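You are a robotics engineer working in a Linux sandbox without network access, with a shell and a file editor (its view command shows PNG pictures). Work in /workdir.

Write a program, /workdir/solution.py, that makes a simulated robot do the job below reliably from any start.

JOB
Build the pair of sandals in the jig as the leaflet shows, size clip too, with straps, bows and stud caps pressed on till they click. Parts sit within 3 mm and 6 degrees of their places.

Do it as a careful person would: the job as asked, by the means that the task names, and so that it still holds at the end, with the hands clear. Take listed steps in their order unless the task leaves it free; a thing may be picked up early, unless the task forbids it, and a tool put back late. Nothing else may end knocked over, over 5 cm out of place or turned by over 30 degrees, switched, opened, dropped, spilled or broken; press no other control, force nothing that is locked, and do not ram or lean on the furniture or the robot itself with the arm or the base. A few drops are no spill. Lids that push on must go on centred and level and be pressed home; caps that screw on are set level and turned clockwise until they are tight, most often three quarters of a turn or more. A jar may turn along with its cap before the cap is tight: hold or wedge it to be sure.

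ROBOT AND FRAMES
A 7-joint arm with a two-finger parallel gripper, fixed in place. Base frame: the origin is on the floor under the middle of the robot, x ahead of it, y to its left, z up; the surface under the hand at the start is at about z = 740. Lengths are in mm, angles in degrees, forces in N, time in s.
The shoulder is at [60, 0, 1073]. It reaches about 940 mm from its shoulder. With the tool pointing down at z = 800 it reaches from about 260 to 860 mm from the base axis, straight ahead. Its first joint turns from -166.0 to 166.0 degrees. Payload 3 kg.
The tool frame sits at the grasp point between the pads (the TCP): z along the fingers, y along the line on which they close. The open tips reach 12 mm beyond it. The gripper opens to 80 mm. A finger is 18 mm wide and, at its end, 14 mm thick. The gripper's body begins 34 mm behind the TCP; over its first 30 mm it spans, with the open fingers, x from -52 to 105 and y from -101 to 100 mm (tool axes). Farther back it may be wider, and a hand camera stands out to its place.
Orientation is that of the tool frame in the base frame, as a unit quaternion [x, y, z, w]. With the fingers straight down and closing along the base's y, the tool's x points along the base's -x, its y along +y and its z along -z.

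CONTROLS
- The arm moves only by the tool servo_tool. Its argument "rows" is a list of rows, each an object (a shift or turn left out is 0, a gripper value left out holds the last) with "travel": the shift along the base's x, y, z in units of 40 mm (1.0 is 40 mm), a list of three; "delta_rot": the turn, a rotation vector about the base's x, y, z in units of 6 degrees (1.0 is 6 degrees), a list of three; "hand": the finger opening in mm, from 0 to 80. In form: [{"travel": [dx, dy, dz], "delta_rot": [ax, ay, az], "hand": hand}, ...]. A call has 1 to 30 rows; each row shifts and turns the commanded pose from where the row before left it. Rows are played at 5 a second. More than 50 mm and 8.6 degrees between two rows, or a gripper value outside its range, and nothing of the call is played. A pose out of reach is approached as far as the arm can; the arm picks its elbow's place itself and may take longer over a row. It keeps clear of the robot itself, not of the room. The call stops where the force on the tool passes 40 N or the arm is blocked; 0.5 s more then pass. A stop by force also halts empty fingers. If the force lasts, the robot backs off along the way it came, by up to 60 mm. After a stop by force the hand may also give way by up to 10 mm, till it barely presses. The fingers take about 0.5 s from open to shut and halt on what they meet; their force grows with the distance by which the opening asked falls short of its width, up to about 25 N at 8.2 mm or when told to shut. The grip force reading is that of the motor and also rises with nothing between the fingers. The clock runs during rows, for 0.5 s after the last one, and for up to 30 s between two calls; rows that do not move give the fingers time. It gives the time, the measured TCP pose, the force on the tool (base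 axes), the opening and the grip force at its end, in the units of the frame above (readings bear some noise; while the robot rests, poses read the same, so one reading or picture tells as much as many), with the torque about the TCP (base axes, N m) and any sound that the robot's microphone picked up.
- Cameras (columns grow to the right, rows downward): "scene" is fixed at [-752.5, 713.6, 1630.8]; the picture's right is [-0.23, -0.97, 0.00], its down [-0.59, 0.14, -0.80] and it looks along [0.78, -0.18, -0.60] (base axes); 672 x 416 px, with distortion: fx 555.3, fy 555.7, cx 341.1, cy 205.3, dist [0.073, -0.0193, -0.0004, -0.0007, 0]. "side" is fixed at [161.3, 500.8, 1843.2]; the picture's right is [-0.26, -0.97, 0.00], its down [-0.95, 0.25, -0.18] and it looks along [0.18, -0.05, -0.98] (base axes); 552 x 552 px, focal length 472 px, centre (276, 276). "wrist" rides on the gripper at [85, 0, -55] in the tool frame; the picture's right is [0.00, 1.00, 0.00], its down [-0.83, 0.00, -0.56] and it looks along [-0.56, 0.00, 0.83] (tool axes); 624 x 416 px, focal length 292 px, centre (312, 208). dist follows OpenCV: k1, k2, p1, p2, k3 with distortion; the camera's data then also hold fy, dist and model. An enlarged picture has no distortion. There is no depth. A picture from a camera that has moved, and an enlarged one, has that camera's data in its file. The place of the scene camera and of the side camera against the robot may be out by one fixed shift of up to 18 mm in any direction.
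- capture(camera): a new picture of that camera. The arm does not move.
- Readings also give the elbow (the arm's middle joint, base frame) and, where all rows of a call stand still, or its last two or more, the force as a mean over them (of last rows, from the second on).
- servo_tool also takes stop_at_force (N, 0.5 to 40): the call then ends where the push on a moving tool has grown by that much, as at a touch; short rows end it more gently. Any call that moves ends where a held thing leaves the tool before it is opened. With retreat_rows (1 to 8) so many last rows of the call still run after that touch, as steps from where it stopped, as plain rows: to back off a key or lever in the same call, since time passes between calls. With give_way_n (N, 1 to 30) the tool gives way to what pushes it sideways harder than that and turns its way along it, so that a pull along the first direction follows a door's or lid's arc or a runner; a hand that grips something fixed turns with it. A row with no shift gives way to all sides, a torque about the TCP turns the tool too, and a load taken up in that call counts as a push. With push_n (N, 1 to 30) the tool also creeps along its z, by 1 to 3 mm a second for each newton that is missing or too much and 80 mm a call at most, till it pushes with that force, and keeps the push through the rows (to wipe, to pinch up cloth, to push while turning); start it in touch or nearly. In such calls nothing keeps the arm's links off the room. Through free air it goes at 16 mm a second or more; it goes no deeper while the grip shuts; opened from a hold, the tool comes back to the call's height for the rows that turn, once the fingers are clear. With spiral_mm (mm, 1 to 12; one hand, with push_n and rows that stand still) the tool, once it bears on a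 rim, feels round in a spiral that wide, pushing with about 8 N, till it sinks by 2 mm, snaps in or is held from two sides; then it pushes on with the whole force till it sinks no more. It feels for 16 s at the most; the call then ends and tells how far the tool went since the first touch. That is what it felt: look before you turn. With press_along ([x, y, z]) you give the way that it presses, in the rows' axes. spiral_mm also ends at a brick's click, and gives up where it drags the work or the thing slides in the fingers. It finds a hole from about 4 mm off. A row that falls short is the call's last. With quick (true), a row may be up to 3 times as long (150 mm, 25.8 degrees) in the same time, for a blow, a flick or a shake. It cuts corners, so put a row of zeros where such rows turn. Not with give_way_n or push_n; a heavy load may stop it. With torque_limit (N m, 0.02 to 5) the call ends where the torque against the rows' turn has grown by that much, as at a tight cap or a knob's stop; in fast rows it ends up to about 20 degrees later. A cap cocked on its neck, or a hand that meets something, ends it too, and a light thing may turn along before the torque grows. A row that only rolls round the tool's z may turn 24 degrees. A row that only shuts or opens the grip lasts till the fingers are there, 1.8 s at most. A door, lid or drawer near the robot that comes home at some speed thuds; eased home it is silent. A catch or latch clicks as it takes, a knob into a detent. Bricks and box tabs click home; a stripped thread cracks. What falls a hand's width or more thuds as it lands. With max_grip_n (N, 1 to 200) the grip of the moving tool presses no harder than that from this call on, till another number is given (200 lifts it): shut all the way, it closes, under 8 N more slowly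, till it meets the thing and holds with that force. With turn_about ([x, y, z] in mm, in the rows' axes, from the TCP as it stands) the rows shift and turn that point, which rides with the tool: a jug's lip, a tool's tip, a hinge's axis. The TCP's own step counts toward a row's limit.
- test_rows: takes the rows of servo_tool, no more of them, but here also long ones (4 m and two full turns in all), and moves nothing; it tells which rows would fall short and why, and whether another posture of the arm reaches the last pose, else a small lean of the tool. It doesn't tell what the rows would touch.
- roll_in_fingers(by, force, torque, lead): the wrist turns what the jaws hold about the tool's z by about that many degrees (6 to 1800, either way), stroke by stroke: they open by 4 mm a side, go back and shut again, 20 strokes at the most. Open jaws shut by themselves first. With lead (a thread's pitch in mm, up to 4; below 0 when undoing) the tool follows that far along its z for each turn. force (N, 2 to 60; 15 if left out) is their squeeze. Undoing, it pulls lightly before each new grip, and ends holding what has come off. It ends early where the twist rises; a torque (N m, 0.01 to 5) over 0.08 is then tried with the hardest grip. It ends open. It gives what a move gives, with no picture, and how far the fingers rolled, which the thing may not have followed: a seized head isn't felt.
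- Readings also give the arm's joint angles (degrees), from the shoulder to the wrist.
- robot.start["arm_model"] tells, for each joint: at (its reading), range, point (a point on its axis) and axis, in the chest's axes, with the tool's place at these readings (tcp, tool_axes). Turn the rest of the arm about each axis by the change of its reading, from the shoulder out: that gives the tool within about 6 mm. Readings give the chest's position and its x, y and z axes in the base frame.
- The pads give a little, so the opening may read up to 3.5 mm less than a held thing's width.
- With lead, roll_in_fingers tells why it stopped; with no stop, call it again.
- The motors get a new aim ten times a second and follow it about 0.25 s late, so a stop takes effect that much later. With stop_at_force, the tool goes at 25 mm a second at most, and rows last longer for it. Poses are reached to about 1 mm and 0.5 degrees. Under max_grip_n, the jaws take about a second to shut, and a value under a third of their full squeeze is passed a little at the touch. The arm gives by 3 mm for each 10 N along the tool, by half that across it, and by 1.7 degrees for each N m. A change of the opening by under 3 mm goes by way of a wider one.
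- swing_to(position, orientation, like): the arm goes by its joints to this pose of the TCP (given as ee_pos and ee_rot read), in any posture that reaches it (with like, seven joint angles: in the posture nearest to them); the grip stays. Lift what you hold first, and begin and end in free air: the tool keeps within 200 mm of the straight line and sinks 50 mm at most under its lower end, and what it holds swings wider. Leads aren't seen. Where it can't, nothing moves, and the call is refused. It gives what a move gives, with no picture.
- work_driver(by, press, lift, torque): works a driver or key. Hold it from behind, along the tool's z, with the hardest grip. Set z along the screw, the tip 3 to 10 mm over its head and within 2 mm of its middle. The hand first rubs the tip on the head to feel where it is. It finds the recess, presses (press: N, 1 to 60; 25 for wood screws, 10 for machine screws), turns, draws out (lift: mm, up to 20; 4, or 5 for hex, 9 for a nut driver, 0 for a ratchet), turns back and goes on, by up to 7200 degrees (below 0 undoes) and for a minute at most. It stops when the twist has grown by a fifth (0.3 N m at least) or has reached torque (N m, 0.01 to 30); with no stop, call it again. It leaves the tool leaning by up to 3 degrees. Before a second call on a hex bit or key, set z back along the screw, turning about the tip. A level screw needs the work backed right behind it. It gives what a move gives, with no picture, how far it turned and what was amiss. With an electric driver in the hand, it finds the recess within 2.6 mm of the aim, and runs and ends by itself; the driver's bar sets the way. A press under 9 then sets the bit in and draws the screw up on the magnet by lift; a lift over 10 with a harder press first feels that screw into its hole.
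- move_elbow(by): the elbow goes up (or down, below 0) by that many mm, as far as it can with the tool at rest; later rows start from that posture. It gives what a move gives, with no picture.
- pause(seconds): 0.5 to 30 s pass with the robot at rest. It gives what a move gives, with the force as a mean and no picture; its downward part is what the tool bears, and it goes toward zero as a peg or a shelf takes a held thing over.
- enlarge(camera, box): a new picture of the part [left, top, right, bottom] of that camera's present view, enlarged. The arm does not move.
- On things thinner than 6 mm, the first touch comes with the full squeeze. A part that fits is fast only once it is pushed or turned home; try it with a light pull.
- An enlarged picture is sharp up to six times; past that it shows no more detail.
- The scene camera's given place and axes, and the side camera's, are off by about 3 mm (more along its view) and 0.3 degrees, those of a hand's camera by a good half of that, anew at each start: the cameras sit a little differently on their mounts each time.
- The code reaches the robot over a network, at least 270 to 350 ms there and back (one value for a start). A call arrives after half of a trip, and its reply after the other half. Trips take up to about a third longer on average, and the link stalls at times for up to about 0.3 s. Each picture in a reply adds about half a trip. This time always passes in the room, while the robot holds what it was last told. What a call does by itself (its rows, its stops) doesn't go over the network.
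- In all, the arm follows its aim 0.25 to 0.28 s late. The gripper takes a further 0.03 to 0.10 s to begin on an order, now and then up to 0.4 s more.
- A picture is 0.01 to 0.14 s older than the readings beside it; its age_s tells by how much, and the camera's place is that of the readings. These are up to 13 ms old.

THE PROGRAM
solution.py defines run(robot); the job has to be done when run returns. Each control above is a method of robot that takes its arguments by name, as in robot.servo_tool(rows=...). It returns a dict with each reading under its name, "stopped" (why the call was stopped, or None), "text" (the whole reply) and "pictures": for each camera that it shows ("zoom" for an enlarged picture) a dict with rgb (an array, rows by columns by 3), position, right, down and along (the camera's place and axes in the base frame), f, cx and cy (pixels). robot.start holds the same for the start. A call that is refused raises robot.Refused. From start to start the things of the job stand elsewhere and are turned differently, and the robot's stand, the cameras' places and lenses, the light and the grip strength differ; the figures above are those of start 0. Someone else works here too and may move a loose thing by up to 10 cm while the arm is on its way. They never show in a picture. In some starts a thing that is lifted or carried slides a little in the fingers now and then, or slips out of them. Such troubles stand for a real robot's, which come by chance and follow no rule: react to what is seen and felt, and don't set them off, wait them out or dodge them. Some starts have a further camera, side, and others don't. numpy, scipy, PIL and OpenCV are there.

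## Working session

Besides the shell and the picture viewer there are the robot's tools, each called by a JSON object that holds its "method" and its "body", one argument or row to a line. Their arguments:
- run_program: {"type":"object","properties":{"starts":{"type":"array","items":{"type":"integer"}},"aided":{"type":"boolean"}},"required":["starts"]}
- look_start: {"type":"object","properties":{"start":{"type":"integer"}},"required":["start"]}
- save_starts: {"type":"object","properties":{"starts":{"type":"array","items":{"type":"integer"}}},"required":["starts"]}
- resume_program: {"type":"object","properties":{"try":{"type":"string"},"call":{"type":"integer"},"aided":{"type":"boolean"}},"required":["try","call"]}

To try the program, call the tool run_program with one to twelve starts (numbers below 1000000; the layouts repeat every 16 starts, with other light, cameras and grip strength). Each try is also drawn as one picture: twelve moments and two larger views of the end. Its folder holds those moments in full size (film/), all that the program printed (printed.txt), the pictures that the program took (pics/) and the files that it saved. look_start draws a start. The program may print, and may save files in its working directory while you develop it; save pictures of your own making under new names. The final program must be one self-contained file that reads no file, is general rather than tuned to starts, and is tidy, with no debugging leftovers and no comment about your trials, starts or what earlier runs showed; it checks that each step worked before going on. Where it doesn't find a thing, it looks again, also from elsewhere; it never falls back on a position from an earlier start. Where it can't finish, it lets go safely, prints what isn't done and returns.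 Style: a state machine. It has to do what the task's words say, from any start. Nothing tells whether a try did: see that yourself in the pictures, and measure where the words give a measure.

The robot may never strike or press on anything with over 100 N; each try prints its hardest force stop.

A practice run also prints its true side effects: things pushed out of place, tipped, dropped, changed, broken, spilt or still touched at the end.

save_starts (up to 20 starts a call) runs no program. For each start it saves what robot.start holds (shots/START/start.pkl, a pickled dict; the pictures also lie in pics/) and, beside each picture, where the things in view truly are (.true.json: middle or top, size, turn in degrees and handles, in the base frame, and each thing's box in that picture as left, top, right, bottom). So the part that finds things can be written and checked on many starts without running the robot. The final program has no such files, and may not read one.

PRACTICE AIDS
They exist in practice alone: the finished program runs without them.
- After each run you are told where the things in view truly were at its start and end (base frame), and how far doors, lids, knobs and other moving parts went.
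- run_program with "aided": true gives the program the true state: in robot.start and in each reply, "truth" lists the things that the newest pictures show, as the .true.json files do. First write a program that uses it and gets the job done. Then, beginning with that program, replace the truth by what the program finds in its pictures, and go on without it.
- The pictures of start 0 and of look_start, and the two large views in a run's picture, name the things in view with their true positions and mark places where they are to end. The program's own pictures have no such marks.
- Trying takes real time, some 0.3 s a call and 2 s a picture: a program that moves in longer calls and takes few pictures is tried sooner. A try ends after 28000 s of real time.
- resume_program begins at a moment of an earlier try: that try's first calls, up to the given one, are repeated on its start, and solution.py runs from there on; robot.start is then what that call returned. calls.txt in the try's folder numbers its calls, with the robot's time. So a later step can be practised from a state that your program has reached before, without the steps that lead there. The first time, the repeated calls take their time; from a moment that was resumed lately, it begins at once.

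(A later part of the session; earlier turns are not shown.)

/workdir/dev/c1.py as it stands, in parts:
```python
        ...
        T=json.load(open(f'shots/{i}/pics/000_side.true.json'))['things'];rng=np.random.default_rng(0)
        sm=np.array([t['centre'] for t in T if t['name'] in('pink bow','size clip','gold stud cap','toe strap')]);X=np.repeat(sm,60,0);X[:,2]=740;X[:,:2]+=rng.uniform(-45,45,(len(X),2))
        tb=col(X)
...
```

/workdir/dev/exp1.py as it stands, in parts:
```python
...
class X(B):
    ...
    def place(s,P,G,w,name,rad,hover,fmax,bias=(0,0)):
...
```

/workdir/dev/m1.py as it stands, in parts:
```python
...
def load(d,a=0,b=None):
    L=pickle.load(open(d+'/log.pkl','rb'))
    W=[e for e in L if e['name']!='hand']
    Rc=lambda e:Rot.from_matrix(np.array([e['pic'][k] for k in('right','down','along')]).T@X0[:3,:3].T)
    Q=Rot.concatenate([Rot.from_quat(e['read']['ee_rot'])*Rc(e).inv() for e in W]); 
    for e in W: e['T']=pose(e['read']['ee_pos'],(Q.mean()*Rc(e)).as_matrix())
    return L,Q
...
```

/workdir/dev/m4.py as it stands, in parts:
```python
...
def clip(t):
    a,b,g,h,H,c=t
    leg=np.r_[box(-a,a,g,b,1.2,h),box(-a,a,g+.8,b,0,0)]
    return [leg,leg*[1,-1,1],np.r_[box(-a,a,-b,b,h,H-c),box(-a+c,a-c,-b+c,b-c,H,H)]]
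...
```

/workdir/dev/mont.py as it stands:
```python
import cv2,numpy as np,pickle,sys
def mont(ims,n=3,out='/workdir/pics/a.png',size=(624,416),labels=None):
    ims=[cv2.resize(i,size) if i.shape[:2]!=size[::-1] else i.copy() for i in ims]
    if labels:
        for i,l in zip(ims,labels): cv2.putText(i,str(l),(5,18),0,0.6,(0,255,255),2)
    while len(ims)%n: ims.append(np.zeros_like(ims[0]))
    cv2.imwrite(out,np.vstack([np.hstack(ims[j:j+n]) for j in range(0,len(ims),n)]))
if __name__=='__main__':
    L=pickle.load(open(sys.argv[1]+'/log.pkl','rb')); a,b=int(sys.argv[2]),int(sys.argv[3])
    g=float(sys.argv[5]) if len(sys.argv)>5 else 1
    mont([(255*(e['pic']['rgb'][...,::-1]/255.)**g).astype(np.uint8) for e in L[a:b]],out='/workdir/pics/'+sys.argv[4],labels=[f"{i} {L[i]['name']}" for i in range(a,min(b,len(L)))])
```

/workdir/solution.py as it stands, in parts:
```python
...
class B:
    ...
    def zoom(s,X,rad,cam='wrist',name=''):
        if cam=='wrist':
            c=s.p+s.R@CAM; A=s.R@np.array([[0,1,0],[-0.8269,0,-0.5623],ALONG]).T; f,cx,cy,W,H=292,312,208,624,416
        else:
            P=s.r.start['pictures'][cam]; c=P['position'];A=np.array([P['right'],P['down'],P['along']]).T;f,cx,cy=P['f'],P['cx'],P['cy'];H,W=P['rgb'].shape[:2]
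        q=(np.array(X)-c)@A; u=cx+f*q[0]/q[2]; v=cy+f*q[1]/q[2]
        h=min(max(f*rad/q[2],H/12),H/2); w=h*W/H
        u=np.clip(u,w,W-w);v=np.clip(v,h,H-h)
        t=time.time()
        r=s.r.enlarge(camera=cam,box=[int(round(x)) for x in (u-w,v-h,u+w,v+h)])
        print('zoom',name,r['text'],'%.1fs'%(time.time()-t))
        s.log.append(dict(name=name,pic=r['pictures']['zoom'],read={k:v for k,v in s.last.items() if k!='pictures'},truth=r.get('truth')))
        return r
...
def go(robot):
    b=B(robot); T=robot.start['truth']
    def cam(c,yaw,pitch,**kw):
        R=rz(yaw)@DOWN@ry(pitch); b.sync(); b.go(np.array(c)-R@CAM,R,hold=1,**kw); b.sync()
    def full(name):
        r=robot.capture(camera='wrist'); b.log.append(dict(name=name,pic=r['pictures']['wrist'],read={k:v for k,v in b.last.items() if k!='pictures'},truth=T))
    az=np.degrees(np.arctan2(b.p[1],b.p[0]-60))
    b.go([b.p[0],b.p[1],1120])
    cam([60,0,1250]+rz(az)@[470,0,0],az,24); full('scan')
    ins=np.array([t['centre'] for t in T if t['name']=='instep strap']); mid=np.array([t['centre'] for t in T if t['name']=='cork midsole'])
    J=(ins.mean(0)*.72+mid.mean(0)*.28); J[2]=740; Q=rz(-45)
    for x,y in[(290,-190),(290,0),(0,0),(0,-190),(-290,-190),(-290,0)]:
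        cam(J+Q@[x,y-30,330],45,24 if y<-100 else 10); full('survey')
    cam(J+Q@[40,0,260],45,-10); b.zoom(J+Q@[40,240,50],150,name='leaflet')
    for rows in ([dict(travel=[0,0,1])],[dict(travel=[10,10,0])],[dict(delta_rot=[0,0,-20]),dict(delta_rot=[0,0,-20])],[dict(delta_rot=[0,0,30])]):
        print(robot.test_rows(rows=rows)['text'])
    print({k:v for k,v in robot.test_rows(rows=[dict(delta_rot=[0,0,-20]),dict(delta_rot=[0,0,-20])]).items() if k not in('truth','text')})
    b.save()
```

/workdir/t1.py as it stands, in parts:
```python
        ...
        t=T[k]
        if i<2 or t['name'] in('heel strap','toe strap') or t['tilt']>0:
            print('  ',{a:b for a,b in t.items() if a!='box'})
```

```bash
cd /workdir && cat > src/a_shapes.py <<'E'
"""Builds the pair of sandals in the jig, in the leaflet's order.

The hand camera finds the jig, is calibrated on it and then finds the parts by
fitting their outlines. Each part is gripped in a way that suits both where it
lies and where it goes (or is laid down and gripped anew), measured in the
fingers, pressed home under a force guard and checked by ear and by eye.

Lengths are in mm, angles in degrees, forces in N. Poses are 4 x 4 matrices.
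"""
from collections import namedtuple
from dataclasses import dataclass
from enum import Enum, auto

import cv2
import numpy as np
from numpy.linalg import inv, norm
from scipy import ndimage
from scipy.spatial import ConvexHull
from scipy.spatial.transform import Rotation

# ---------------------------------------------------------------- poses

UP = np.array([0., 0., 1.])
LEFT, RIGHT = -1, 1


def pose(position=(0, 0, 0), rotation=np.eye(3)):
    position, rotation = np.asarray(position, float), np.asarray(rotation, float)
    out = np.zeros(np.broadcast_shapes(position.shape[:-1], rotation.shape[:-2]) + (4, 4))
    out[..., :3, :3], out[..., :3, 3], out[..., 3, 3] = rotation, position, 1
    return out


def shift(x=0., y=0., z=0.):
    return pose(np.stack(np.broadcast_arrays(x, y, z), -1))


def turn(x=0., y=0., z=0.):
    """The pose, or poses, of a rotation vector."""
    vector = np.stack(np.broadcast_arrays(x, y, z), -1).astype(float)
    matrix = Rotation.from_rotvec(vector.reshape(-1, 3), degrees=True).as_matrix()
    return pose(rotation=matrix.reshape(vector.shape + (3,)))


def turn_between(start, end):
    """The rotation vector, in base axes, that takes one pose to the other."""
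    return Rotation.from_matrix(end[..., :3, :3] @ np.swapaxes(start[..., :3, :3], -1, -2)).as_rotvec(degrees=True)


def tipping(start, end):
    """The shortest rotation vector that takes one direction to the other."""
    axis = np.cross(start, end)
    return axis / max(norm(axis), 1e-9) * np.degrees(np.arctan2(norm(axis), start @ end))


def about(point, rotation):
    return pose(point) @ rotation @ pose(-np.asarray(point))


def apply(frame, points):
    """One point or a list of points, under one pose or many."""
    points = np.asarray(points, float)
    if points.ndim == 1:
        return frame[..., :3, :3] @ points + frame[..., :3, 3]
    return points @ np.swapaxes(frame[..., :3, :3], -1, -2) + frame[..., None, :3, 3]


def unit(vectors):
    return vectors / np.maximum(norm(vectors, axis=-1, keepdims=True), 1e-9)


def dot(a, b):
    return (a * b).sum(-1)


def wrap(angle, low=-180.):
    return (angle - low) % 360 + low


def grid(*axes):
    """All combinations of the given values, one flat array for each axis."""
    return [g.ravel() for g in np.meshgrid(*axes, indexing='ij')]


def spread_out(points, count):
    """So many of the points, as far from each other as can be."""
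    gap = norm(points - points.mean(0), axis=1)
    chosen = []
    for _ in range(min(count, len(points))):
        chosen.append(points[gap.argmax()])
        gap = np.minimum(gap if len(chosen) > 1 else np.inf, norm(points - chosen[-1], axis=1))
    return np.array(chosen)


DOWN = turn(y=180)

# ---------------------------------------------------------------- shapes
# A shape is a union of convex solids, each given by its corners. Its origin is at
# its foot as built in, with x across the sandal and y toward the toe.

SOLE_ROWS = np.array([  # y, least x, greatest x of the left sole
    (-79.9, -2.8, 2.8), (-79.2, -5.8, 5.8), (-77.8, -9.5, 9.5), (-75.7, -13.3, 13.3), (-73, -16.5, 16.5),
    (-70, -19, 19), (-66, -21.4, 21.4), (-61, -23.3, 23.3), (-56, -24.4, 24.4), (-45, -25.1, 25.1),
    (-32, -25.3, 25), (-21, -25.2, 24.7), (-12, -25.6, 24.7), (-5, -26.8, 25), (4, -28.2, 26.2),
    (14, -29.1, 28), (23, -29.4, 29.6), (30, -29.1, 29.8), (37, -27.9, 29.8), (44, -26, 29.6),
    (51, -22.7, 28.8), (57, -18.8, 27.6), (62, -14.5, 25.8), (66, -10.4, 23.5), (69.5, -6.1, 20.6),
    (72, -2.1, 17.6), (73.7, 1.9, 14.3), (74.5, 4.8, 11.5)])
SLOTS = {'toe': (22.8, 32.5), 'instep': (18.5, -4.5), 'heel': (18., -42.5)}
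PIN_Y = 57.5
JIG_HALF, JIG_TOP = 98.05, 15.
POCKET = {side: shift(48 * side, 2.5, 12) for side in (LEFT, RIGHT)}
BAND = 3.


def box(x0, x1, y0, y1, z0, z1):
    return np.column_stack(grid((x0, x1), (y0, y1), (z0, z1))).astype(float)


def circle(radius, x=0., y=0., corners=20):
    angle = np.arange(corners) * 2 * np.pi / corners
    return np.c_[x + radius * np.cos(angle), y + radius * np.sin(angle)]


def oblong(half_x, half_y, x=0., y=0.):
    return np.array([(-1, -1), (1, -1), (1, 1), (-1, 1)]) * (half_x, half_y) + (x, y)


def prism(polygon, *levels, axis=2):
    return np.vstack([np.insert(np.asarray(polygon, float), axis, level, axis=1) for level in levels])


def lathe(profile, y=0.):
    return np.vstack([prism(circle(radius, 0, y), z) for radius, z in profile])


def mirrored(solids, by=(-1, 1, 1)):
    return solids + [solid * by for solid in solids]


def ribbon(path, low, high, axis):
    """A band along a flat path, one solid for each stretch."""
    path = np.array(path, float)
    side = unit(np.diff(path, axis=0))[:, ::-1] * (1, -1) * BAND / 2
    following = np.r_[side[1:], side[-1:]]
    return [prism([a - n, a + n, b - n, b + n, b - m, b + m], low, high, axis=axis)
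            for a, b, n, m in zip(path, path[1:], side, following)]


def tab(x):
    return np.r_[prism(oblong(1.5, 5, x), 1.8, 14), prism(oblong(.63, 3.8, x), 0)]


def sole_outline(side, rows=SOLE_ROWS):
    """Counter-clockwise outline of a sole, or of a stretch of it."""
    outline = np.r_[rows[:, [2, 0]], rows[::-1, [1, 0]]]
    return outline if side == LEFT else outline[::-1] * (-1, 1)


Hold = namedtuple('Hold', 'spin point width opening cost')
Hold.__doc__ = 'Where the pads may pinch a shape; spin is 90 to close along its x and 0 along its y.'


class Shape:
    """The model of one kind of thing: its look, its ways to rest and its places to be held."""

    def __init__(self, name, colour, solids, pits=(), rims=(), holds=(), rests=(), spins=(0,), side=None):
        self.name, self.colour, self.solids, self.holds, self.side = name, colour, solids, holds, side
        self.rests = np.array([np.eye(4), *rests])
        self.twins = turn(z=np.array(spins))
        self.corners = np.vstack(solids)
        self.centre = (self.corners.min(0) + self.corners.max(0)) / 2
        self.radius = norm(self.corners - self.centre, axis=1).max()
        inner = np.vstack([s + np.clip(.6 * (s.mean(0) - s), -1.5, 1.5) for s in solids])
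        self.probes = [(colour, spread_out(inner, 36))]
        if pits:
            self.probes.append(('pit', np.repeat([pit.mean(0) for pit in pits], 4, axis=0)))
        self.creases = self.creases_of([] if rims else solids)
        self.rims, self.rim_colour = self.rims_of(pits or rims), 'pit' if pits else colour

    @staticmethod
    def creases_of(solids):
        """Both ends and both face normals of each edge."""
        creases = [np.zeros((0, 4, 3))]
        for solid in solids:
            hull = ConvexHull(solid)
            normal = hull.equations[:, :3]
            for k in range(3):
                other = hull.neighbors[:, k]
                real = (other > np.arange(len(other))) & (dot(normal, normal[other]) < .99999)
                ends = solid[np.delete(hull.simplices, k, axis=1)]
                creases.append(np.concatenate([ends, normal[:, None], normal[other, None]], 1)[real])
        return np.concatenate(creases)

    @staticmethod
    def rims_of(loops):
        """Both ends and the outward direction of each edge of flat loops that have the face on their left."""
        rims = [np.zeros((0, 3, 3))]
        for loop in loops:
            end = np.roll(loop, -1, axis=0)
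            rims.append(np.stack([loop, end, np.cross(unit(end - loop), UP)], 1))
        return np.concatenate(rims)

    def middle(self, frame):
        return apply(frame, self.centre)

    def bottom(self, frame):
        return apply(frame, self.corners)[..., 2].min(-1)

    def placed(self, frame):
        return [apply(frame, solid) for solid in self.solids]

    def twin_nearest(self, frame, other):
        """Of the poses that look like this one, the one that is turned most like the other."""
        twins = frame @ self.twins
        return twins[norm(turn_between(twins, other), axis=1).argmin()]

    def apart(self, frame, other):
        """Distance and angle between two poses of the shape."""
        if len(self.twins) > 2:
            angle = norm(tipping(frame[:3, 2], other[:3, 2]))
        else:
            angle = norm(turn_between(self.twin_nearest(frame, other), other))
        return norm(self.middle(frame) - self.middle(other)), angle


def make_sole(name, colour, thickness, side):
    cuts = [0, 10, 11, 12, 13, 14, 15, 16, len(SOLE_ROWS) - 1]
    solids = [prism(sole_outline(side, SOLE_ROWS[a:b + 1]), 0, thickness) for a, b in zip(cuts, cuts[1:])]
    pits = []
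    if name == 'outsole':
        solids += [lathe([(2.5, thickness), (2.5, 22.7), (1.7, 23.5)], y) for y in (-PIN_Y, PIN_Y)]
    else:
        pits = [oblong(2, 5.5, sign * x, y) for x, y in SLOTS.values() for sign in (-1, 1)]
        pits += [circle(2.9, 0, y, 12) for y in (-PIN_Y, PIN_Y)]
    hold = Hold(90, (.3 * side, -20, 8 if thickness > 10 else thickness - 1.5), 50, 70, 0)
    return Shape(name, colour, solids, [prism(pit[::-1], thickness) for pit in pits], holds=[hold], side=side)


def make_arch(name, path, width, boss, stud_top, waist):
    top = path[-1][1]
    solids = mirrored([tab(path[0][0])] + ribbon(path, -width / 2, width / 2, axis=1))
    solids.append(lathe([(boss, top), (boss, stud_top - 4.1)]))
    solids.append(lathe([(2.5, stud_top - 4.1), (2.5, stud_top - .8), (1.7, stud_top)]))
    across = 2 * max(x for x, _ in path) + BAND
    holds = [Hold(90, (0, 0, waist), across, across + 14, 0), Hold(0, (0, 0, top), width, width + 14, 1)]
    holds += [Hold(0, (sign * path[-4][0], 0, path[-4][1]), width, width + 14, 6) for sign in (-1, 1)]
    return Shape(name, 'black', solids, holds=holds, rests=[turn(x=88)], spins=(0, 180))


def make_heel_strap():
    leg = ribbon([(18, 14), (18, 16.9), (21, 24.9), (22.5, 33), (22.5, 39)], -7, 7, axis=1)
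    band = ribbon([(22.5, 7), (22.5, -23.4), (21.1, -28.8), (16.5, -33.8), (10.7, -36), (0, -36)], 39, 50.8, axis=2)
    holds = [Hold(90, (0, -1, 43), 48, 62, 0), Hold(90, (0, -14, 45), 48, 62, 3)]
    shape = Shape('heel strap', 'black', mirrored([tab(18)] + leg + band), holds=holds)
    shape.rests = np.array([turn(x=49.06), turn(x=180), turn(x=-90), turn(y=90), turn(y=-90)])
    return shape


def make_bow():
    outer = np.array([(4, 3.7), (14.2, 7.5), (15.3, 7.05), (15.8, 6)])
    inner = np.array([(4, 2.9), (14.2, 6.7), (15, 6)])
    wing = np.vstack(mirrored([prism(outer, 1.1, 7.9), prism(inner, .3, 8.7)], (1, -1, 1)))
    knot = lathe([(5.84, 0), (5.84, 9.34), (5.42, 10.32), (4.44, 10.74)])
    holds = [Hold(90, (0, 0, 5.5), 31.6, 44, 0), Hold(0, (0, 0, 5.5), 11.7, 28, 4)]
    return Shape('bow', 'magenta', mirrored([wing]) + [knot], holds=holds, rests=[turn(x=90), turn(x=180)],
                 spins=(0, 180))


def make_cap():
    dome = lathe([(7, 0), (7, 8.2), (6, 9.25), (4.5, 10.4), (2.3, 11.3)])
    return Shape('stud cap', 'gold', [dome], holds=[Hold(90, (0, 0, 5.5), 14, 26, 0)],
                 rests=[turn(x=90), turn(x=180)], spins=range(0, 360, 15))


def make_clip():
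    leg = np.r_[box(-6, 6, 2.08, 5.5, 1.2, 10.4), box(-6, 6, 2.88, 5.5, 0, 0)]
    back = np.r_[box(-6, 6, -5.5, 5.5, 10.4, 13.4), box(-5.3, 5.3, -4.8, 4.8, 14.1, 14.1)]
    holds = [Hold(0, (0, 0, 8), 11, 23, 0), Hold(90, (0, 0, 8), 12, 24, 2)]
    return Shape('size clip', 'gold', mirrored([leg], (1, -1, 1)) + [back], holds=holds,
                 rests=[turn(x=90), turn(y=90), turn(x=180)], spins=(0, 180))


def make_jig():
    rims = [prism(oblong(JIG_HALF, JIG_HALF), JIG_TOP)]
    for side, pocket in POCKET.items():
        outline = sole_outline(side)
        outward = unit(np.roll(outline, -1, 0) - np.roll(outline, 1, 0))[:, ::-1] * (1, -1)
        rims.append(prism((outline + .8 * outward + pocket[:2, 3])[::-1], JIG_TOP))
    return Shape('jig', 'teal', [prism(oblong(JIG_HALF, JIG_HALF), 0, JIG_TOP)], rims=rims)


JIG = make_jig()
OUTSOLE, MIDSOLE, FOOTBED = ({side: make_sole(*kind, side) for side in (LEFT, RIGHT)}
                             for kind in (('outsole', 'white', 7), ('midsole', 'cork', 12), ('footbed', 'rose', 5)))
TOE_STRAP = make_arch('toe strap', [(22.8, 14), (22.8, 17.9), (25.28, 22.3), (25.1, 26.4), (23, 30.2), (19.1, 33.4),
                                    (13.7, 35.85), (7.14, 37.4), (0, 37.9)], 16, 7, 44.3, 24)
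INSTEP_STRAP = make_arch('instep strap', [(18.5, 14), (18.5, 17.8), (21.15, 25.1), (21.1, 31.1), (20.25, 35.6),
                                          (18, 40.5), (15.35, 43.6), (11.66, 46.65), (5.95, 49.1), (0, 49.8)],
                         14, 6, 56.2, 28)
HEEL_STRAP, BOW, CAP, CLIP = make_heel_strap(), make_bow(), make_cap(), make_clip()

Step = namedtuple('Step', 'shape side host seat depth clicks')
Step.__doc__ = 'A part, the part that takes it, its seat in that part and how deep it goes in.'


def leaflet_steps():
    def pair(make):
        return [make(side) for side in (LEFT, RIGHT)]

    def strap(shape, slot):
        return pair(lambda s: Step(shape, s, FOOTBED[s], shift(0, SLOTS[slot][1], -9), 14, True))

    return (pair(lambda s: Step(OUTSOLE[s], s, JIG, POCKET[s], 3, False))
            + pair(lambda s: Step(MIDSOLE[s], s, OUTSOLE[s], shift(z=7), 16.5, False))
            + pair(lambda s: Step(FOOTBED[s], s, MIDSOLE[s], shift(z=12), 4.5, False))
            + strap(TOE_STRAP, 'toe') + strap(INSTEP_STRAP, 'instep') + strap(HEEL_STRAP, 'heel')
            + pair(lambda s: Step(BOW, s, TOE_STRAP, shift(z=40.2), 4.2, True))
            + pair(lambda s: Step(CAP, s, INSTEP_STRAP, shift(z=52.2), 4.2, True))
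            + [Step(CLIP, LEFT, HEEL_STRAP, shift(0, -36, 40.4), 10.4, False)])


STEPS = leaflet_steps()


def finger_solids(opening):
    """Both fingers in the tool frame."""
    pad = np.r_[box(-9, 9, 0, 14.5, -6, 10), box(-8, 8, 0, 13, 12.3, 12.3)]
    shank = np.r_[box(-9.5, 9.5, 6, 16, -6, -6), box(-11, 11, 4, 27, -36, -36)]
    return mirrored([pad + (0, opening / 2, 0), shank + (0, opening / 2, 0)], (1, -1, 1))


HAND_SOLIDS = [np.r_[box(-20, 20, -101, 101, -34, -34), box(-32, 32, -103, 103, -95, -95)],
               box(-52, -31, -25, 25, -100, -46), box(70, 105, -16, 16, -78, -42), box(25, 90, -14, 14, -100, -70),
               box(-45, 45, -103, 103, -150, -95), box(-55, 55, -55, 55, -265, -150)]

E
cat > src/b_vision.py <<'E'

# ---------------------------------------------------------------- pictures

CAMERA = pose((85, 0, -55), np.array([(0, 1, 0), unit(np.array([-125., 0, -85])), unit(np.array([-85., 0, 125]))]).T)


class Eye:
    """What is learnt about the hand camera: how it sits on its mount, and how the table looks to it."""

    def __init__(self):
        self.mount = np.eye(4)
        self.table_colour = None


class View:
    """One picture of the hand camera."""

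    def __init__(self, picture, eye, opening):
        self.rgb, self.eye, self.opening, self.focal = picture['rgb'], eye, opening, picture['f']
        self.size = np.array(self.rgb.shape[1::-1])
        self.middle = np.array([picture['cx'], picture['cy']]) - .5
        self.given = pose(picture['position'], np.array([picture[k] for k in ('right', 'down', 'along')]).T)
        self.tool = self.given @ inv(CAMERA)
        self.layers = {}

    @property
    def camera(self):
        return self.given @ self.eye.mount

    def project(self, points):
        camera = self.camera
        local = (points - camera[:3, 3]) @ camera[:3, :3]
        return local[..., :2] / np.maximum(local[..., 2:], 5) * self.focal + self.middle

    def grain(self, point):
        """Millimetres for each pixel at a point."""
        camera = self.camera
        return max((point - camera[:3, 3]) @ camera[:3, 2], 20) / self.focal

    def on_level(self, pixels, z):
        """Where the rays through the pixels meet a level plane."""
        camera = self.camera
        rays = np.insert((np.asarray(pixels, float) - self.middle) / self.focal, 2, 1, axis=-1) @ camera[:3, :3].T
        return camera[:3, 3] + rays * (z - camera[2, 3]) / np.minimum(rays[..., 2:], -.05)

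    def cover(self, solids):
        """The mask of what the solids hide."""
        mask = np.zeros(self.rgb.shape[:2], np.uint8)
        if len(solids):
            pixels = np.round(self.project(np.vstack(solids)).clip(-2e4, 2e4) * 16).astype(np.int32)
            for corners in np.split(pixels, np.cumsum([len(solid) for solid in solids[:-1]], dtype=int)):
                cv2.fillConvexPoly(mask, cv2.convexHull(corners), 1, shift=4)
        return mask

    def clear_of(self, solids=(), fingers=True):
        """The mask of where neither the fingers nor the solids are in the way."""
        hand = [apply(self.tool, solid) for solid in finger_solids(self.opening)] if fingers else []
        mask = 1 - cv2.dilate(self.cover(hand + list(solids)), np.ones((7, 7), np.uint8))
        mask[:3], mask[-3:], mask[:, :3], mask[:, -3:] = 0, 0, 0, 0
        return mask

    def layer(self, name):
        """A picture that is worked out from this one: the likeness to a colour, or one of its sources."""
        if name not in self.layers:
            self.layers[name] = self.make_layer(name)
        return self.layers[name]

    def make_layer(self, name):
        if name == 'open':
            return self.clear_of()
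        if name == 'balanced':
            return cv2.GaussianBlur((self.rgb / self.eye.table_colour).astype(np.float32), (0, 0), .7) + .05
        red, green, blue = cv2.split(self.layer('balanced'))
        if name == 'lightness':
            return np.log(red + green)
        a, b = np.log(red / green), np.log(blue / green)
        margins = {
            'table': lambda: [(.11 - abs(b - a + .01)) / .03, (.07 - abs(a + b)) / .03, (green - .5) / .1],
            'teal': lambda: [(-.17 - a) / .05, (-.09 - a - b) / .05, (b + .08) / .05, (green - .45) / .1],
            'white': lambda: [(b - a - .1 * green + .025) / .03, (a + .16) / .03, (green - .45) / .1,
                              (.1 - a - b) / .04],
            'cork': lambda: [(a - b - .2) / .08, (.16 - abs(1.4 * a + b)) / .06],
            'rose': lambda: [(a + b - .11) / .05, (a - .05) / .04, (.42 - a) / .08],
            'magenta': lambda: [(a + b - .5) / .12, (b - .08) / .06],
            'gold': lambda: [(-.22 - b - 1.6 * a) / .1, (a + .12) / .05],
            'black': lambda: [(.43 + .5 * np.clip(b - a, -.4, .25) - green) / .08, (red + blue - 2 * green + .06) / .03],
        }[name]()
        return np.clip(.5 + .5 * np.minimum.reduce(margins), 0, 1)

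    def spots(self, colour, grain):
        """The mask of a colour, less the areas that are too broad for a part of that colour."""
        def disc(size):
            return cv2.getStructuringElement(cv2.MORPH_RECT, (int(size / grain) | 1,) * 2)

        if colour == 'pit':
            dark = cv2.morphologyEx(self.layer('lightness'), cv2.MORPH_BLACKHAT, disc(9)) > .4
            _, labels, stats, _ = cv2.connectedComponentsWithStats(dark.astype(np.uint8))
            small = (stats[:, 2:4].max(1) * grain < 18) & (stats[:, 4] * grain ** 2 > 6)
            return (small[labels] & dark).astype(np.uint8)
        mask = (self.layer(colour) > .5).astype(np.uint8)
        broad = cv2.morphologyEx(mask, cv2.MORPH_OPEN, disc(30 if colour in ('black', 'gold') else 200),
                                 borderType=cv2.BORDER_CONSTANT, borderValue=0)
        return mask & (1 - cv2.dilate(broad, disc(6)))


def sample(image, pixels, smooth=True):
    """The values of an image at pixel places of any shape; zero outside it."""
    flat = pixels.reshape(-1, 2).astype(np.float32)
    padded = np.resize(flat, (len(flat) // 512 + 1, 512, 2))
    values = cv2.remap(image, padded, None, cv2.INTER_LINEAR if smooth else cv2.INTER_NEAREST)
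    return values.reshape((-1,) + image.shape[2:])[:len(flat)].reshape(pixels.shape[:-1] + image.shape[2:])


# ---------------------------------------------------------------- fitting outlines

Edges = namedtuple('Edges', 'points normals offsets found trust')
Match = namedtuple('Match', 'score shape frame')


def dots_along(view, starts, ends, outward, count):
    """Evenly spaced points on edges, their pixels, their outward normals in the picture and their edge's number."""
    first, last = view.project(starts), view.project(ends)
    length = norm(last - first, axis=1) + 1e-9
    total = np.cumsum(length)
    spacing = max(1.5, length.sum() / count)
    at = np.arange(spacing / 2, length.sum(), spacing)
    edge = np.searchsorted(total, at).clip(0, len(total) - 1)
    points = ends[edge] + (starts - ends)[edge] * ((total[edge] - at) / length[edge])[:, None]
    pixels = view.project(points)
    normals = unit(last - first)[edge, ::-1] * (1, -1)
    normals *= np.sign(dot(normals, view.project(points + .1 * outward[edge]) - pixels))[:, None]
    return points, pixels, normals, edge


def find_edges(view, pixels, normals, reach, colour):
    """How far along each normal the colour ends, in pixels, and whether it does."""
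    step = max(.5, reach / 14)
    lag = int(round(2 / step)) or 1
    count = int(reach / step) + 1
    along = np.arange(-count - lag, count + lag + 1) * step
    places = pixels[:, None] + normals[:, None] * along[:, None]
    likeness = sample(view.layer('lightness' if colour == 'pit' else colour), places)
    drop = np.clip(likeness[:, :-2 * lag] - likeness[:, 2 * lag:], 0, .6)
    tint = sample(view.layer('balanced'), places) + 1e-3
    tint = tint / tint.sum(-1, keepdims=True) if colour in ('gold', 'magenta') else tint ** 2
    slope = norm(ndimage.gaussian_filter1d(tint, max(.7 / step, .6), axis=1, order=1), axis=-1)[:, lag:-lag]
    along = along[lag:-lag]
    strength = drop * slope
    best = (strength ** .5 * np.exp(-.7 * (along / reach) ** 2))[:, 1:-1].argmax(1) + 1
    before, peak, after = (strength[np.arange(len(best)), best + k] for k in (-1, 0, 1))
    between = np.clip(.5 * (before - after) / np.minimum(before - 2 * peak + after, -1e-9), -1, 1)
    return along[best] + step * between, drop[np.arange(len(best)), best] > .25


def trace(shape, frame, view, clear, reach):
    """Compares a shape's outline, and the rims on its top, with a picture."""
    eye = apply(inv(frame), view.camera[:3, 3])
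    sight = unit(eye - shape.creases[:, 0])
    facing = dot(shape.creases[:, 2:], sight[:, None])
    outline = facing[:, 0] * facing[:, 1] < 0
    creases, squareness = shape.creases[outline], facing[outline].max(1)
    glossy = np.clip((squareness - .15) / .2, .1, 1) if shape.colour == 'black' else np.ones(len(creases))
    groups = [(creases, unit(creases[:, 2] + creases[:, 3]), glossy, shape.colour, True),
              (shape.rims, shape.rims[:, 2], np.full(len(shape.rims), 1.5), shape.rim_colour, False)]
    reach = max(2., reach / view.grain(shape.middle(frame)))
    parts = [Edges(np.zeros((0, 3)), np.zeros((0, 2)), np.zeros(0), np.zeros(0, bool), np.zeros(0))]
    for edges, outward, trust, colour, is_outline in groups:
        if not len(edges):
            continue
        points, pixels, normals, edge = dots_along(view, apply(frame, edges[:, 0]), apply(frame, edges[:, 1]),
                                                   outward @ frame[:3, :3].T, 200 + 20 * len(shape.solids))
        keep = sample(clear, pixels, False) > 0
        if is_outline and keep.any():
            body = view.cover(shape.placed(frame))
            keep &= (sample(body, pixels + 1.6 * normals, False) | sample(body, pixels + 3 * normals, False)) == 0
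        if keep.any():
            offsets, found = find_edges(view, pixels[keep], normals[keep], reach, colour)
            parts.append(Edges(points[keep], normals[keep], offsets, found, trust[edge[keep]]))
    return Edges(*map(np.concatenate, zip(*parts)))


def edge_slopes(view, edges, pivot):
    """How each edge point moves along its normal, in pixels, for a shift and for a turn about the pivot."""
    camera = view.camera
    local = (edges.points - camera[:3, 3]) @ camera[:3, :3]
    depth = local[:, 2:]
    slope = np.c_[edges.normals, -dot(edges.normals, local[:, :2] / depth)] * view.focal / depth @ camera[:3, :3].T
    return np.c_[slope, np.radians(np.cross(edges.points - pivot, slope))]


def robust_step(slopes, misses, weights, scale, stiffness, gone):
    """One least-squares step that discounts outliers and is drawn back toward the start."""
    step = np.zeros(slopes.shape[1])
    for widening in (2, 1, 1):
        w = weights / (1 + ((misses - slopes @ step) / (scale * widening)) ** 2)
        step = np.linalg.solve(slopes.T * w @ slopes + np.diag(stiffness), slopes.T @ (w * misses) - stiffness * gone)
    return step


def refine(shape, frame, views, spread, reach=4., clear=None, axes=np.eye(3)):
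    """Fits a pose to pictures. spread is how far it may be off, along and about the given axes."""
    clear = clear or [view.layer('open') for view in views]
    stiffness, gone = 1 / np.square(np.array(spread, float)), np.zeros(6)
    both = np.kron(np.eye(2), axes)
    score = 0.
    for span in [*reach * .6 ** np.arange(max(1, np.log(reach / .7) / .51)), .8, .8]:
        pivot, rows = shape.middle(frame), []
        for view, mask in zip(views, clear):
            edges, grain = trace(shape, frame, view, mask, span), view.grain(pivot)
            noise = np.full(len(edges.trust), .12 + .3 * grain)
            share = edges.trust * min(1, 40 / max(len(noise), 1))
            rows.append((edge_slopes(view, edges, pivot) @ both * grain, edges.offsets * grain, edges.found, share, noise))
        slopes, misses, found, share, noise = map(np.concatenate, zip(*rows))
        if found.sum() < 8:
            return Match(0., shape, frame)
        step = robust_step(slopes, misses, found * share / noise ** 2, np.maximum(noise, span / 4), stiffness, gone)
        gone += step
        move = both @ step
        frame = pose(move[:3]) @ about(pivot, turn(*move[3:])) @ frame
        agrees = found * np.exp(-.5 * ((misses - slopes @ step) / (2 * noise)) ** 2)
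        score = agrees @ share / (share.sum() + 2)
    return Match(score, shape, frame)


def calibrate(eye, jig, views):
    """Fits the jig's pose and the camera's place on its mount to pictures of the jig."""
    stiffness = 1 / np.square([30, 30, 30, .2, .2, 10, 4, 4, 4, .5, .5, .5])
    gone = np.zeros(12)
    for span in (8, 5, 3, 2, 1, 1, 1):
        rows = []
        for view in views:
            edges, grain = trace(JIG, jig, view, view.layer('open'), span), view.grain(jig[:3, 3])
            camera = view.camera
            own = -edge_slopes(view, edges, camera[:3, 3]) @ np.kron(np.eye(2), camera[:3, :3])
            slopes = np.c_[edge_slopes(view, edges, jig[:3, 3]), own] * grain
            rows.append((slopes, edges.offsets * grain, edges.found / (.15 + .3 * grain) ** 2))
        step = robust_step(*map(np.concatenate, zip(*rows)), span / 4, stiffness, gone)
        gone += step
        jig = pose(step[:3]) @ about(jig[:3, 3], turn(*step[3:6])) @ jig
        eye.mount = eye.mount @ pose(step[6:9]) @ turn(*step[9:])
    return jig


# ---------------------------------------------------------------- finding things

LEVEL = (20, 20, 4, .2, .2, 30)
FREE = (20, 20, 10, 20, 20, 30)


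def find_jig(view, table):
    """The best match for the jig in one picture, or None."""
    mask = cv2.morphologyEx((view.layer('teal') > .5).astype(np.uint8), cv2.MORPH_OPEN, np.ones((3, 3), np.uint8))
    matches = []
    for contour in cv2.findContours(mask, cv2.RETR_EXTERNAL, cv2.CHAIN_APPROX_SIMPLE)[0]:
        plan = view.on_level(contour[:, 0], table + JIG_TOP)[:, :2]
        (x, y), sides, angle = cv2.minAreaRect(plan.astype(np.float32))
        if min(sides) > .7 * JIG_HALF and 1.3 * JIG_HALF < max(sides) < 3 * JIG_HALF:
            matches += [refine(JIG, shift(x, y, table) @ turn(z=angle + quarter), [view], (30, 30, 20, .1, .1, 10), 10)
                        for quarter in range(0, 360, 90)]
    return max(matches, key=lambda match: match.score, default=None)


class Search:
    """Looks for parts in a set of pictures, in whatever way they lie."""

    def __init__(self, views, table, known=()):
        self.views, self.table, self.known = views, table, known
        self.masks, self.fields, self.clears = {}, {}, {}

    def clear(self, view):
        if view not in self.clears:
            self.clears[view] = view.clear_of(self.known)
        return self.clears[view]

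    def mask(self, view, colour):
        if (view, colour) not in self.masks:
            grain = view.grain(view.on_level(view.size / 2, self.table + 20))
            self.masks[view, colour] = view.spots(colour, grain) & self.clear(view)
        return self.masks[view, colour]

    def field(self, view, colour):
        """For each pixel: how far the colour is, that distance's slopes, and whether the pixel is in the clear."""
        if (view, colour) not in self.fields:
            clear = self.clear(view)
            gap = cv2.distanceTransform(clear & (1 - self.mask(view, colour)), cv2.DIST_L2, 5)
            down, right = np.gradient(cv2.GaussianBlur(gap, (0, 0), 1))
            self.fields[view, colour] = np.dstack([gap, right, down, clear])
        return self.fields[view, colour]

    def seeing(self, point):
        views = [view for view in self.views if sample(self.clear(view), view.project(point), False)]
        return sorted(views, key=lambda view: norm(view.camera[:3, 3] - point))[:4]

    def seeds(self, shape, centre, radius, allowed):
        """Places where the pictures agree on a patch of the shape's colour and size, the strongest first."""
        cell = 3.
        axis = np.arange(-radius - 60, radius + 60, cell)
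        x, y = np.meshgrid(centre[0] + axis, centre[1] + axis)
        blur = .35 * shape.radius / cell
        lifts = (10, 28) if shape.side else (22, 40) if shape.radius > 25 else (6, 22, 40)
        places = np.array([np.dstack([x, y, np.full_like(x, self.table + lift)]) for lift in lifts])
        shown, seen = np.zeros((2,) + places.shape[:3], np.float32)
        for view in self.views:
            pixels = view.project(places)
            shown += sample(self.mask(view, shape.probes[-1][0]), pixels, False)
            seen += sample(self.clear(view), pixels, False)
        share = shown / np.maximum(seen, 1) * allowed(places)
        patch = np.array([cv2.GaussianBlur(level, (0, 0), blur) for level in share])
        level, patch = patch.argmax(0), patch.max(0)
        least = .015 if shape.rim_colour == 'pit' else .1
        peaks = (patch == ndimage.maximum_filter(patch, int(2 * blur) | 3)) & (patch > least)
        rows, columns = np.nonzero(peaks & (np.hypot(x - centre[0], y - centre[1]) < radius))
        order = np.argsort(-patch[rows, columns])[:24]
        return places[level[rows, columns], rows, columns][order]

    def draw_in(self, shape, frames, views, spread):
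        """Pulls many guesses at once into the shape's colour; gives them and how far off they remain."""
        stiffness = 1 / np.square(np.array(spread, float))
        for slack in (12, 8, 6, 4, 3, 2, 2, 1.5, 1.5):
            pivots = shape.middle(frames)
            matrix, pull = np.tile(np.diag(stiffness + .02), (len(frames), 1, 1)), np.zeros((len(frames), 6))
            cost, count = np.full(len(frames), 12.), np.full(len(frames), 3.)
            for colour, probes in shape.probes:
                points = apply(frames, probes)
                for view in views:
                    camera = view.camera
                    pixels = view.project(points)
                    field = sample(self.field(view, colour), pixels)
                    gap = field[..., 0] * view.grain(pivots.mean(0))
                    slope = np.dstack([field[..., 1:3], -dot(field[..., 1:3], pixels - view.middle) / view.focal])
                    slope = slope @ camera[:3, :3].T
                    slope = np.dstack([slope, np.radians(np.cross(points - pivots[:, None], slope))])
                    weighted = np.swapaxes(slope / (1 + (gap[..., None] / slack) ** 2), 1, 2)
                    matrix += weighted @ slope
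                    pull -= (weighted @ gap[..., None])[..., 0]
                    cost += np.minimum(gap, 4).sum(1)
                    count += field[..., 3].sum(1)
            step = np.linalg.solve(matrix, pull[..., None])[..., 0]
            step[:, 3:5] *= spread[3] > 1
            frames = pose(step[:, :3]) @ about(pivots, turn(*step[:, 3:].T)) @ frames
        return frames, cost / count + np.maximum(self.table - 3 - shape.bottom(frames), 0) * .1

    def guesses(self, shape, seed):
        """The shape in each of its ways to rest, turned all round, at a seed."""
        frames = []
        for rest in shape.rests:
            upright = abs(rest[2, 2]) > .99
            turns = np.arange(0, 360 / (len(shape.twins) if upright else 1), 20 if shape.radius > 25 else 30)
            turned = turn(z=turns) @ rest
            turned = pose(seed - shape.middle(turned)) @ turned
            frames.append(shift(z=np.maximum(self.table - shape.bottom(turned), 0)) @ turned)
        return np.concatenate(frames)

    def match(self, shape, seed, tries):
        """The pose of the shape, near a seed, that fits the pictures best."""
        best, views = Match(0., shape, np.eye(4)), self.seeing(seed)
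        if not views:
            return best
        clear = [self.clear(view) for view in views]
        frames = self.guesses(shape, seed)
        for spread, handicap in ((LEVEL, 0), (FREE, .04)):
            frames, costs = self.draw_in(shape, frames, views, spread)
            tried = []
            for k in np.argsort(costs):
                if len(tried) == tries or costs[k] > min(1.6, costs.min() + .5):
                    break
                if all(shape.apart(frames[k], other)[1] > 14 for other in tried):
                    tried.append(frames[k])
                    found = refine(shape, frames[k], views, spread, 3, clear)
                    if shape.bottom(found.frame) > self.table - 4 and found.score - handicap > best.score:
                        best = found._replace(score=found.score - handicap)
        return best

    def find(self, shapes, centre, radius, tries, allowed=lambda places: True):
        """Matches for shapes of one colour within a radius, the best first, no two in one place."""
        seeds = self.seeds(shapes[0], centre, radius, allowed)
        matches = [self.match(shape, seed, tries) for seed in seeds for shape in shapes]
        kept = []
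        for match in sorted(matches, key=lambda match: -match.score):
            if match.score > .3 and not any(overlap(match, other) for other in kept):
                kept.append(match)
        return kept


def overlap(one, other):
    """Whether two matches claim the same thing."""
    gap = norm(one.shape.middle(one.frame) - other.shape.middle(other.frame))
    return gap < min(.45 * (one.shape.radius + other.shape.radius), 30)

E
cat > build.py <<'E'
import glob,sys
core=''.join(open(f).read() for f in sorted(glob.glob('/workdir/src/[a-y]_*.py'))).rstrip()+'\n'
open('/workdir/dev/core.py','w').write(core)
if 'final' in sys.argv: open('/workdir/solution.py','w').write(core)
elif 'debug' in sys.argv: open('/workdir/solution.py','w').write(core+open('/workdir/src/z_debug.py').read())
E
cat > dev/u.py <<'E'
import sys,pickle,time
sys.path.insert(0,'/workdir/dev')
from core import *
from mont import mont
np.set_printoptions(suppress=True,precision=2,linewidth=170)
def ypr(T): return Rotation.from_matrix(T[:3,:3]).as_euler('ZXY',degrees=True)
def draw(view,items,reach=1.5,g=.75,clear=None):
    im=(255*(view.rgb[...,::-1]/255)**g).astype(np.uint8)
    for shape,T in items:
        e=trace(shape,T,view,view.layer('open') if clear is None else clear,reach)
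        uv=np.round(view.project(e.points)).astype(int).clip(0,view.size-1);gr=view.grain(shape.middle(T))
        ok=e.found&(abs(e.offsets*gr)<2*(.12+.3*gr))
        im[uv[ok,1],uv[ok,0]]=(0,255,0);im[uv[~ok,1],uv[~ok,0]]=(0,0,255)
        if gr<.5: im[uv[ok,1],uv[ok,0]-1]=(0,255,0);im[uv[~ok,1],uv[~ok,0]-1]=(0,0,255)
    return im
E
cat > dev/t_survey.py <<'E'
from u import *
import warnings;warnings.simplefilter('ignore')
for s in map(int,sys.argv[1:]):
    L=pickle.load(open(f'runs/009_start{s}/log.pkl','rb'));eye=Eye()
    V=[View(e['pic'],eye,80) for e in L[1:7]]
    px=np.concatenate([v.rgb[:290:3,::3].reshape(-1,3) for v in V]);t=cv2.threshold(px[:,0].copy(),0,1,cv2.THRESH_OTSU)[0];eye.table_colour=np.median(px[px[:,0]>t],0)
    t=time.time();J=[find_jig(v,740) for v in V];print(s,[j and round(j.score,2) for j in J])
    j=max([j for j in J if j],key=lambda j:j.score);jig=calibrate(eye,j.frame,V);print(jig[:3,3],ypr(jig),eye.mount[:3,3],ypr(eye.mount),refine(JIG,jig,V,LEVEL).score,time.time()-t)
    S=Search(V,jig[2,3]);I=[]
    def allowed(P):
        q=apply(inv(jig),P.reshape(-1,3)).reshape(P.shape);return (abs(q[...,0])<450)&(q[...,1]>-240)&((q[...,1]<185)|(q[...,0]>300)|(q[...,0]<-250))&(q[...,1]<300)
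    for shapes in (list(OUTSOLE.values()),list(MIDSOLE.values()),list(FOOTBED.values()),[TOE_STRAP,INSTEP_STRAP,HEEL_STRAP],[BOW],[CAP,CLIP]):
        t=time.time();M=S.find(shapes,jig[:3,3],560,3,allowed);o=[]
        for m in M:
            c=m.shape.middle(m.frame);tr=min(L[0]['truth'],key=lambda t:norm(t['centre']-c));d=norm(tr['centre']-c)
            o.append(f"{m.shape.name[:6]}{m.shape.side or ''} {m.score:.2f} d{d:.0f} t{norm(tipping(UP,m.frame[:3,2])):.0f}"+('' if m.shape.name in tr['name'] and d<10 else '?'));I.append((m.shape,m.frame))
        print('  %.1fs'%(time.time()-t),len(S.seeds(shapes[0],jig[:3,3],560,allowed)),' | '.join(o))
    mont([draw(v,I) for v in V])
E
python3 build.py && python3 dev/t_survey.py 6
```

```text
6 [np.float64(0.83), np.float64(0.82), np.float64(0.14), np.float64(0.82), np.float64(0.42), np.float64(0.53)]
[544.94 430.44 738.54] [-45.02   0.11  -0.01] [ 0.83 -0.7   0.96] [-0.05  0.17 -0.08] 0.8349122593341929 0.2736849784851074
  0.6s 6 outsol-1 0.70 d4 t9 | outsol1 0.59 d4 t9
  0.9s 11 midsol-1 0.69 d2 t0 | midsol-1 0.62 d5 t0?
  0.7s 11 footbe-1 0.92 d2 t0 | footbe1 0.86 d1 t0
  2.0s 7 heel s 0.90 d2 t49 | toe st 0.86 d2 t0 | toe st 0.83 d2 t0 | heel s 0.81 d2 t33 | instep 0.73 d2 t0 | instep 0.67 d2 t0
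  0.4s 3 bow 0.89 d3 t180 | bow 0.88 d2 t0
  1.3s 24 stud c 0.82 d76 t165? | stud c 0.82 d1 t90? | stud c 0.78 d2 t12
```

```bash
cd /workdir && cat > dev/t_cls.py <<'E'
from u import *
def classes(v):
    im=np.zeros((416,624,3),np.uint8)+90
    for n,c in dict(table=(150,170,180),teal=(160,160,0),white=(255,255,255),cork=(30,100,170),rose=(180,150,255),magenta=(255,0,255),black=(0,0,0),gold=(0,255,255)).items(): im[v.layer(n)>.5]=c
    im[v.spots('pit',v.grain(v.on_level(v.size/2,760)))>0]=(255,0,0)
    return im
if __name__=='__main__':
  ims=[]
  for s,ks in((6,(0,2,3)),(1,(1,2,3)),(14,(2,3,5))):
    L=pickle.load(open(f'runs/009_start{s}/log.pkl','rb'));eye=Eye()
    V=[View(e['pic'],eye,80) for e in L[1:7]]
    px=np.concatenate([v.rgb[:290:3,::3].reshape(-1,3) for v in V]);t=cv2.threshold(px[:,0].copy(),0,1,cv2.THRESH_OTSU)[0];eye.table_colour=np.median(px[px[:,0]>t],0)
    for k in ks:
        im=classes(V[k]);im[V[k].layer('open')==0,1]=255;ims.append(im)
  mont(ims,out='pics/b.png')
E
python3 dev/t_cls.py
```

```text
(no output)
```

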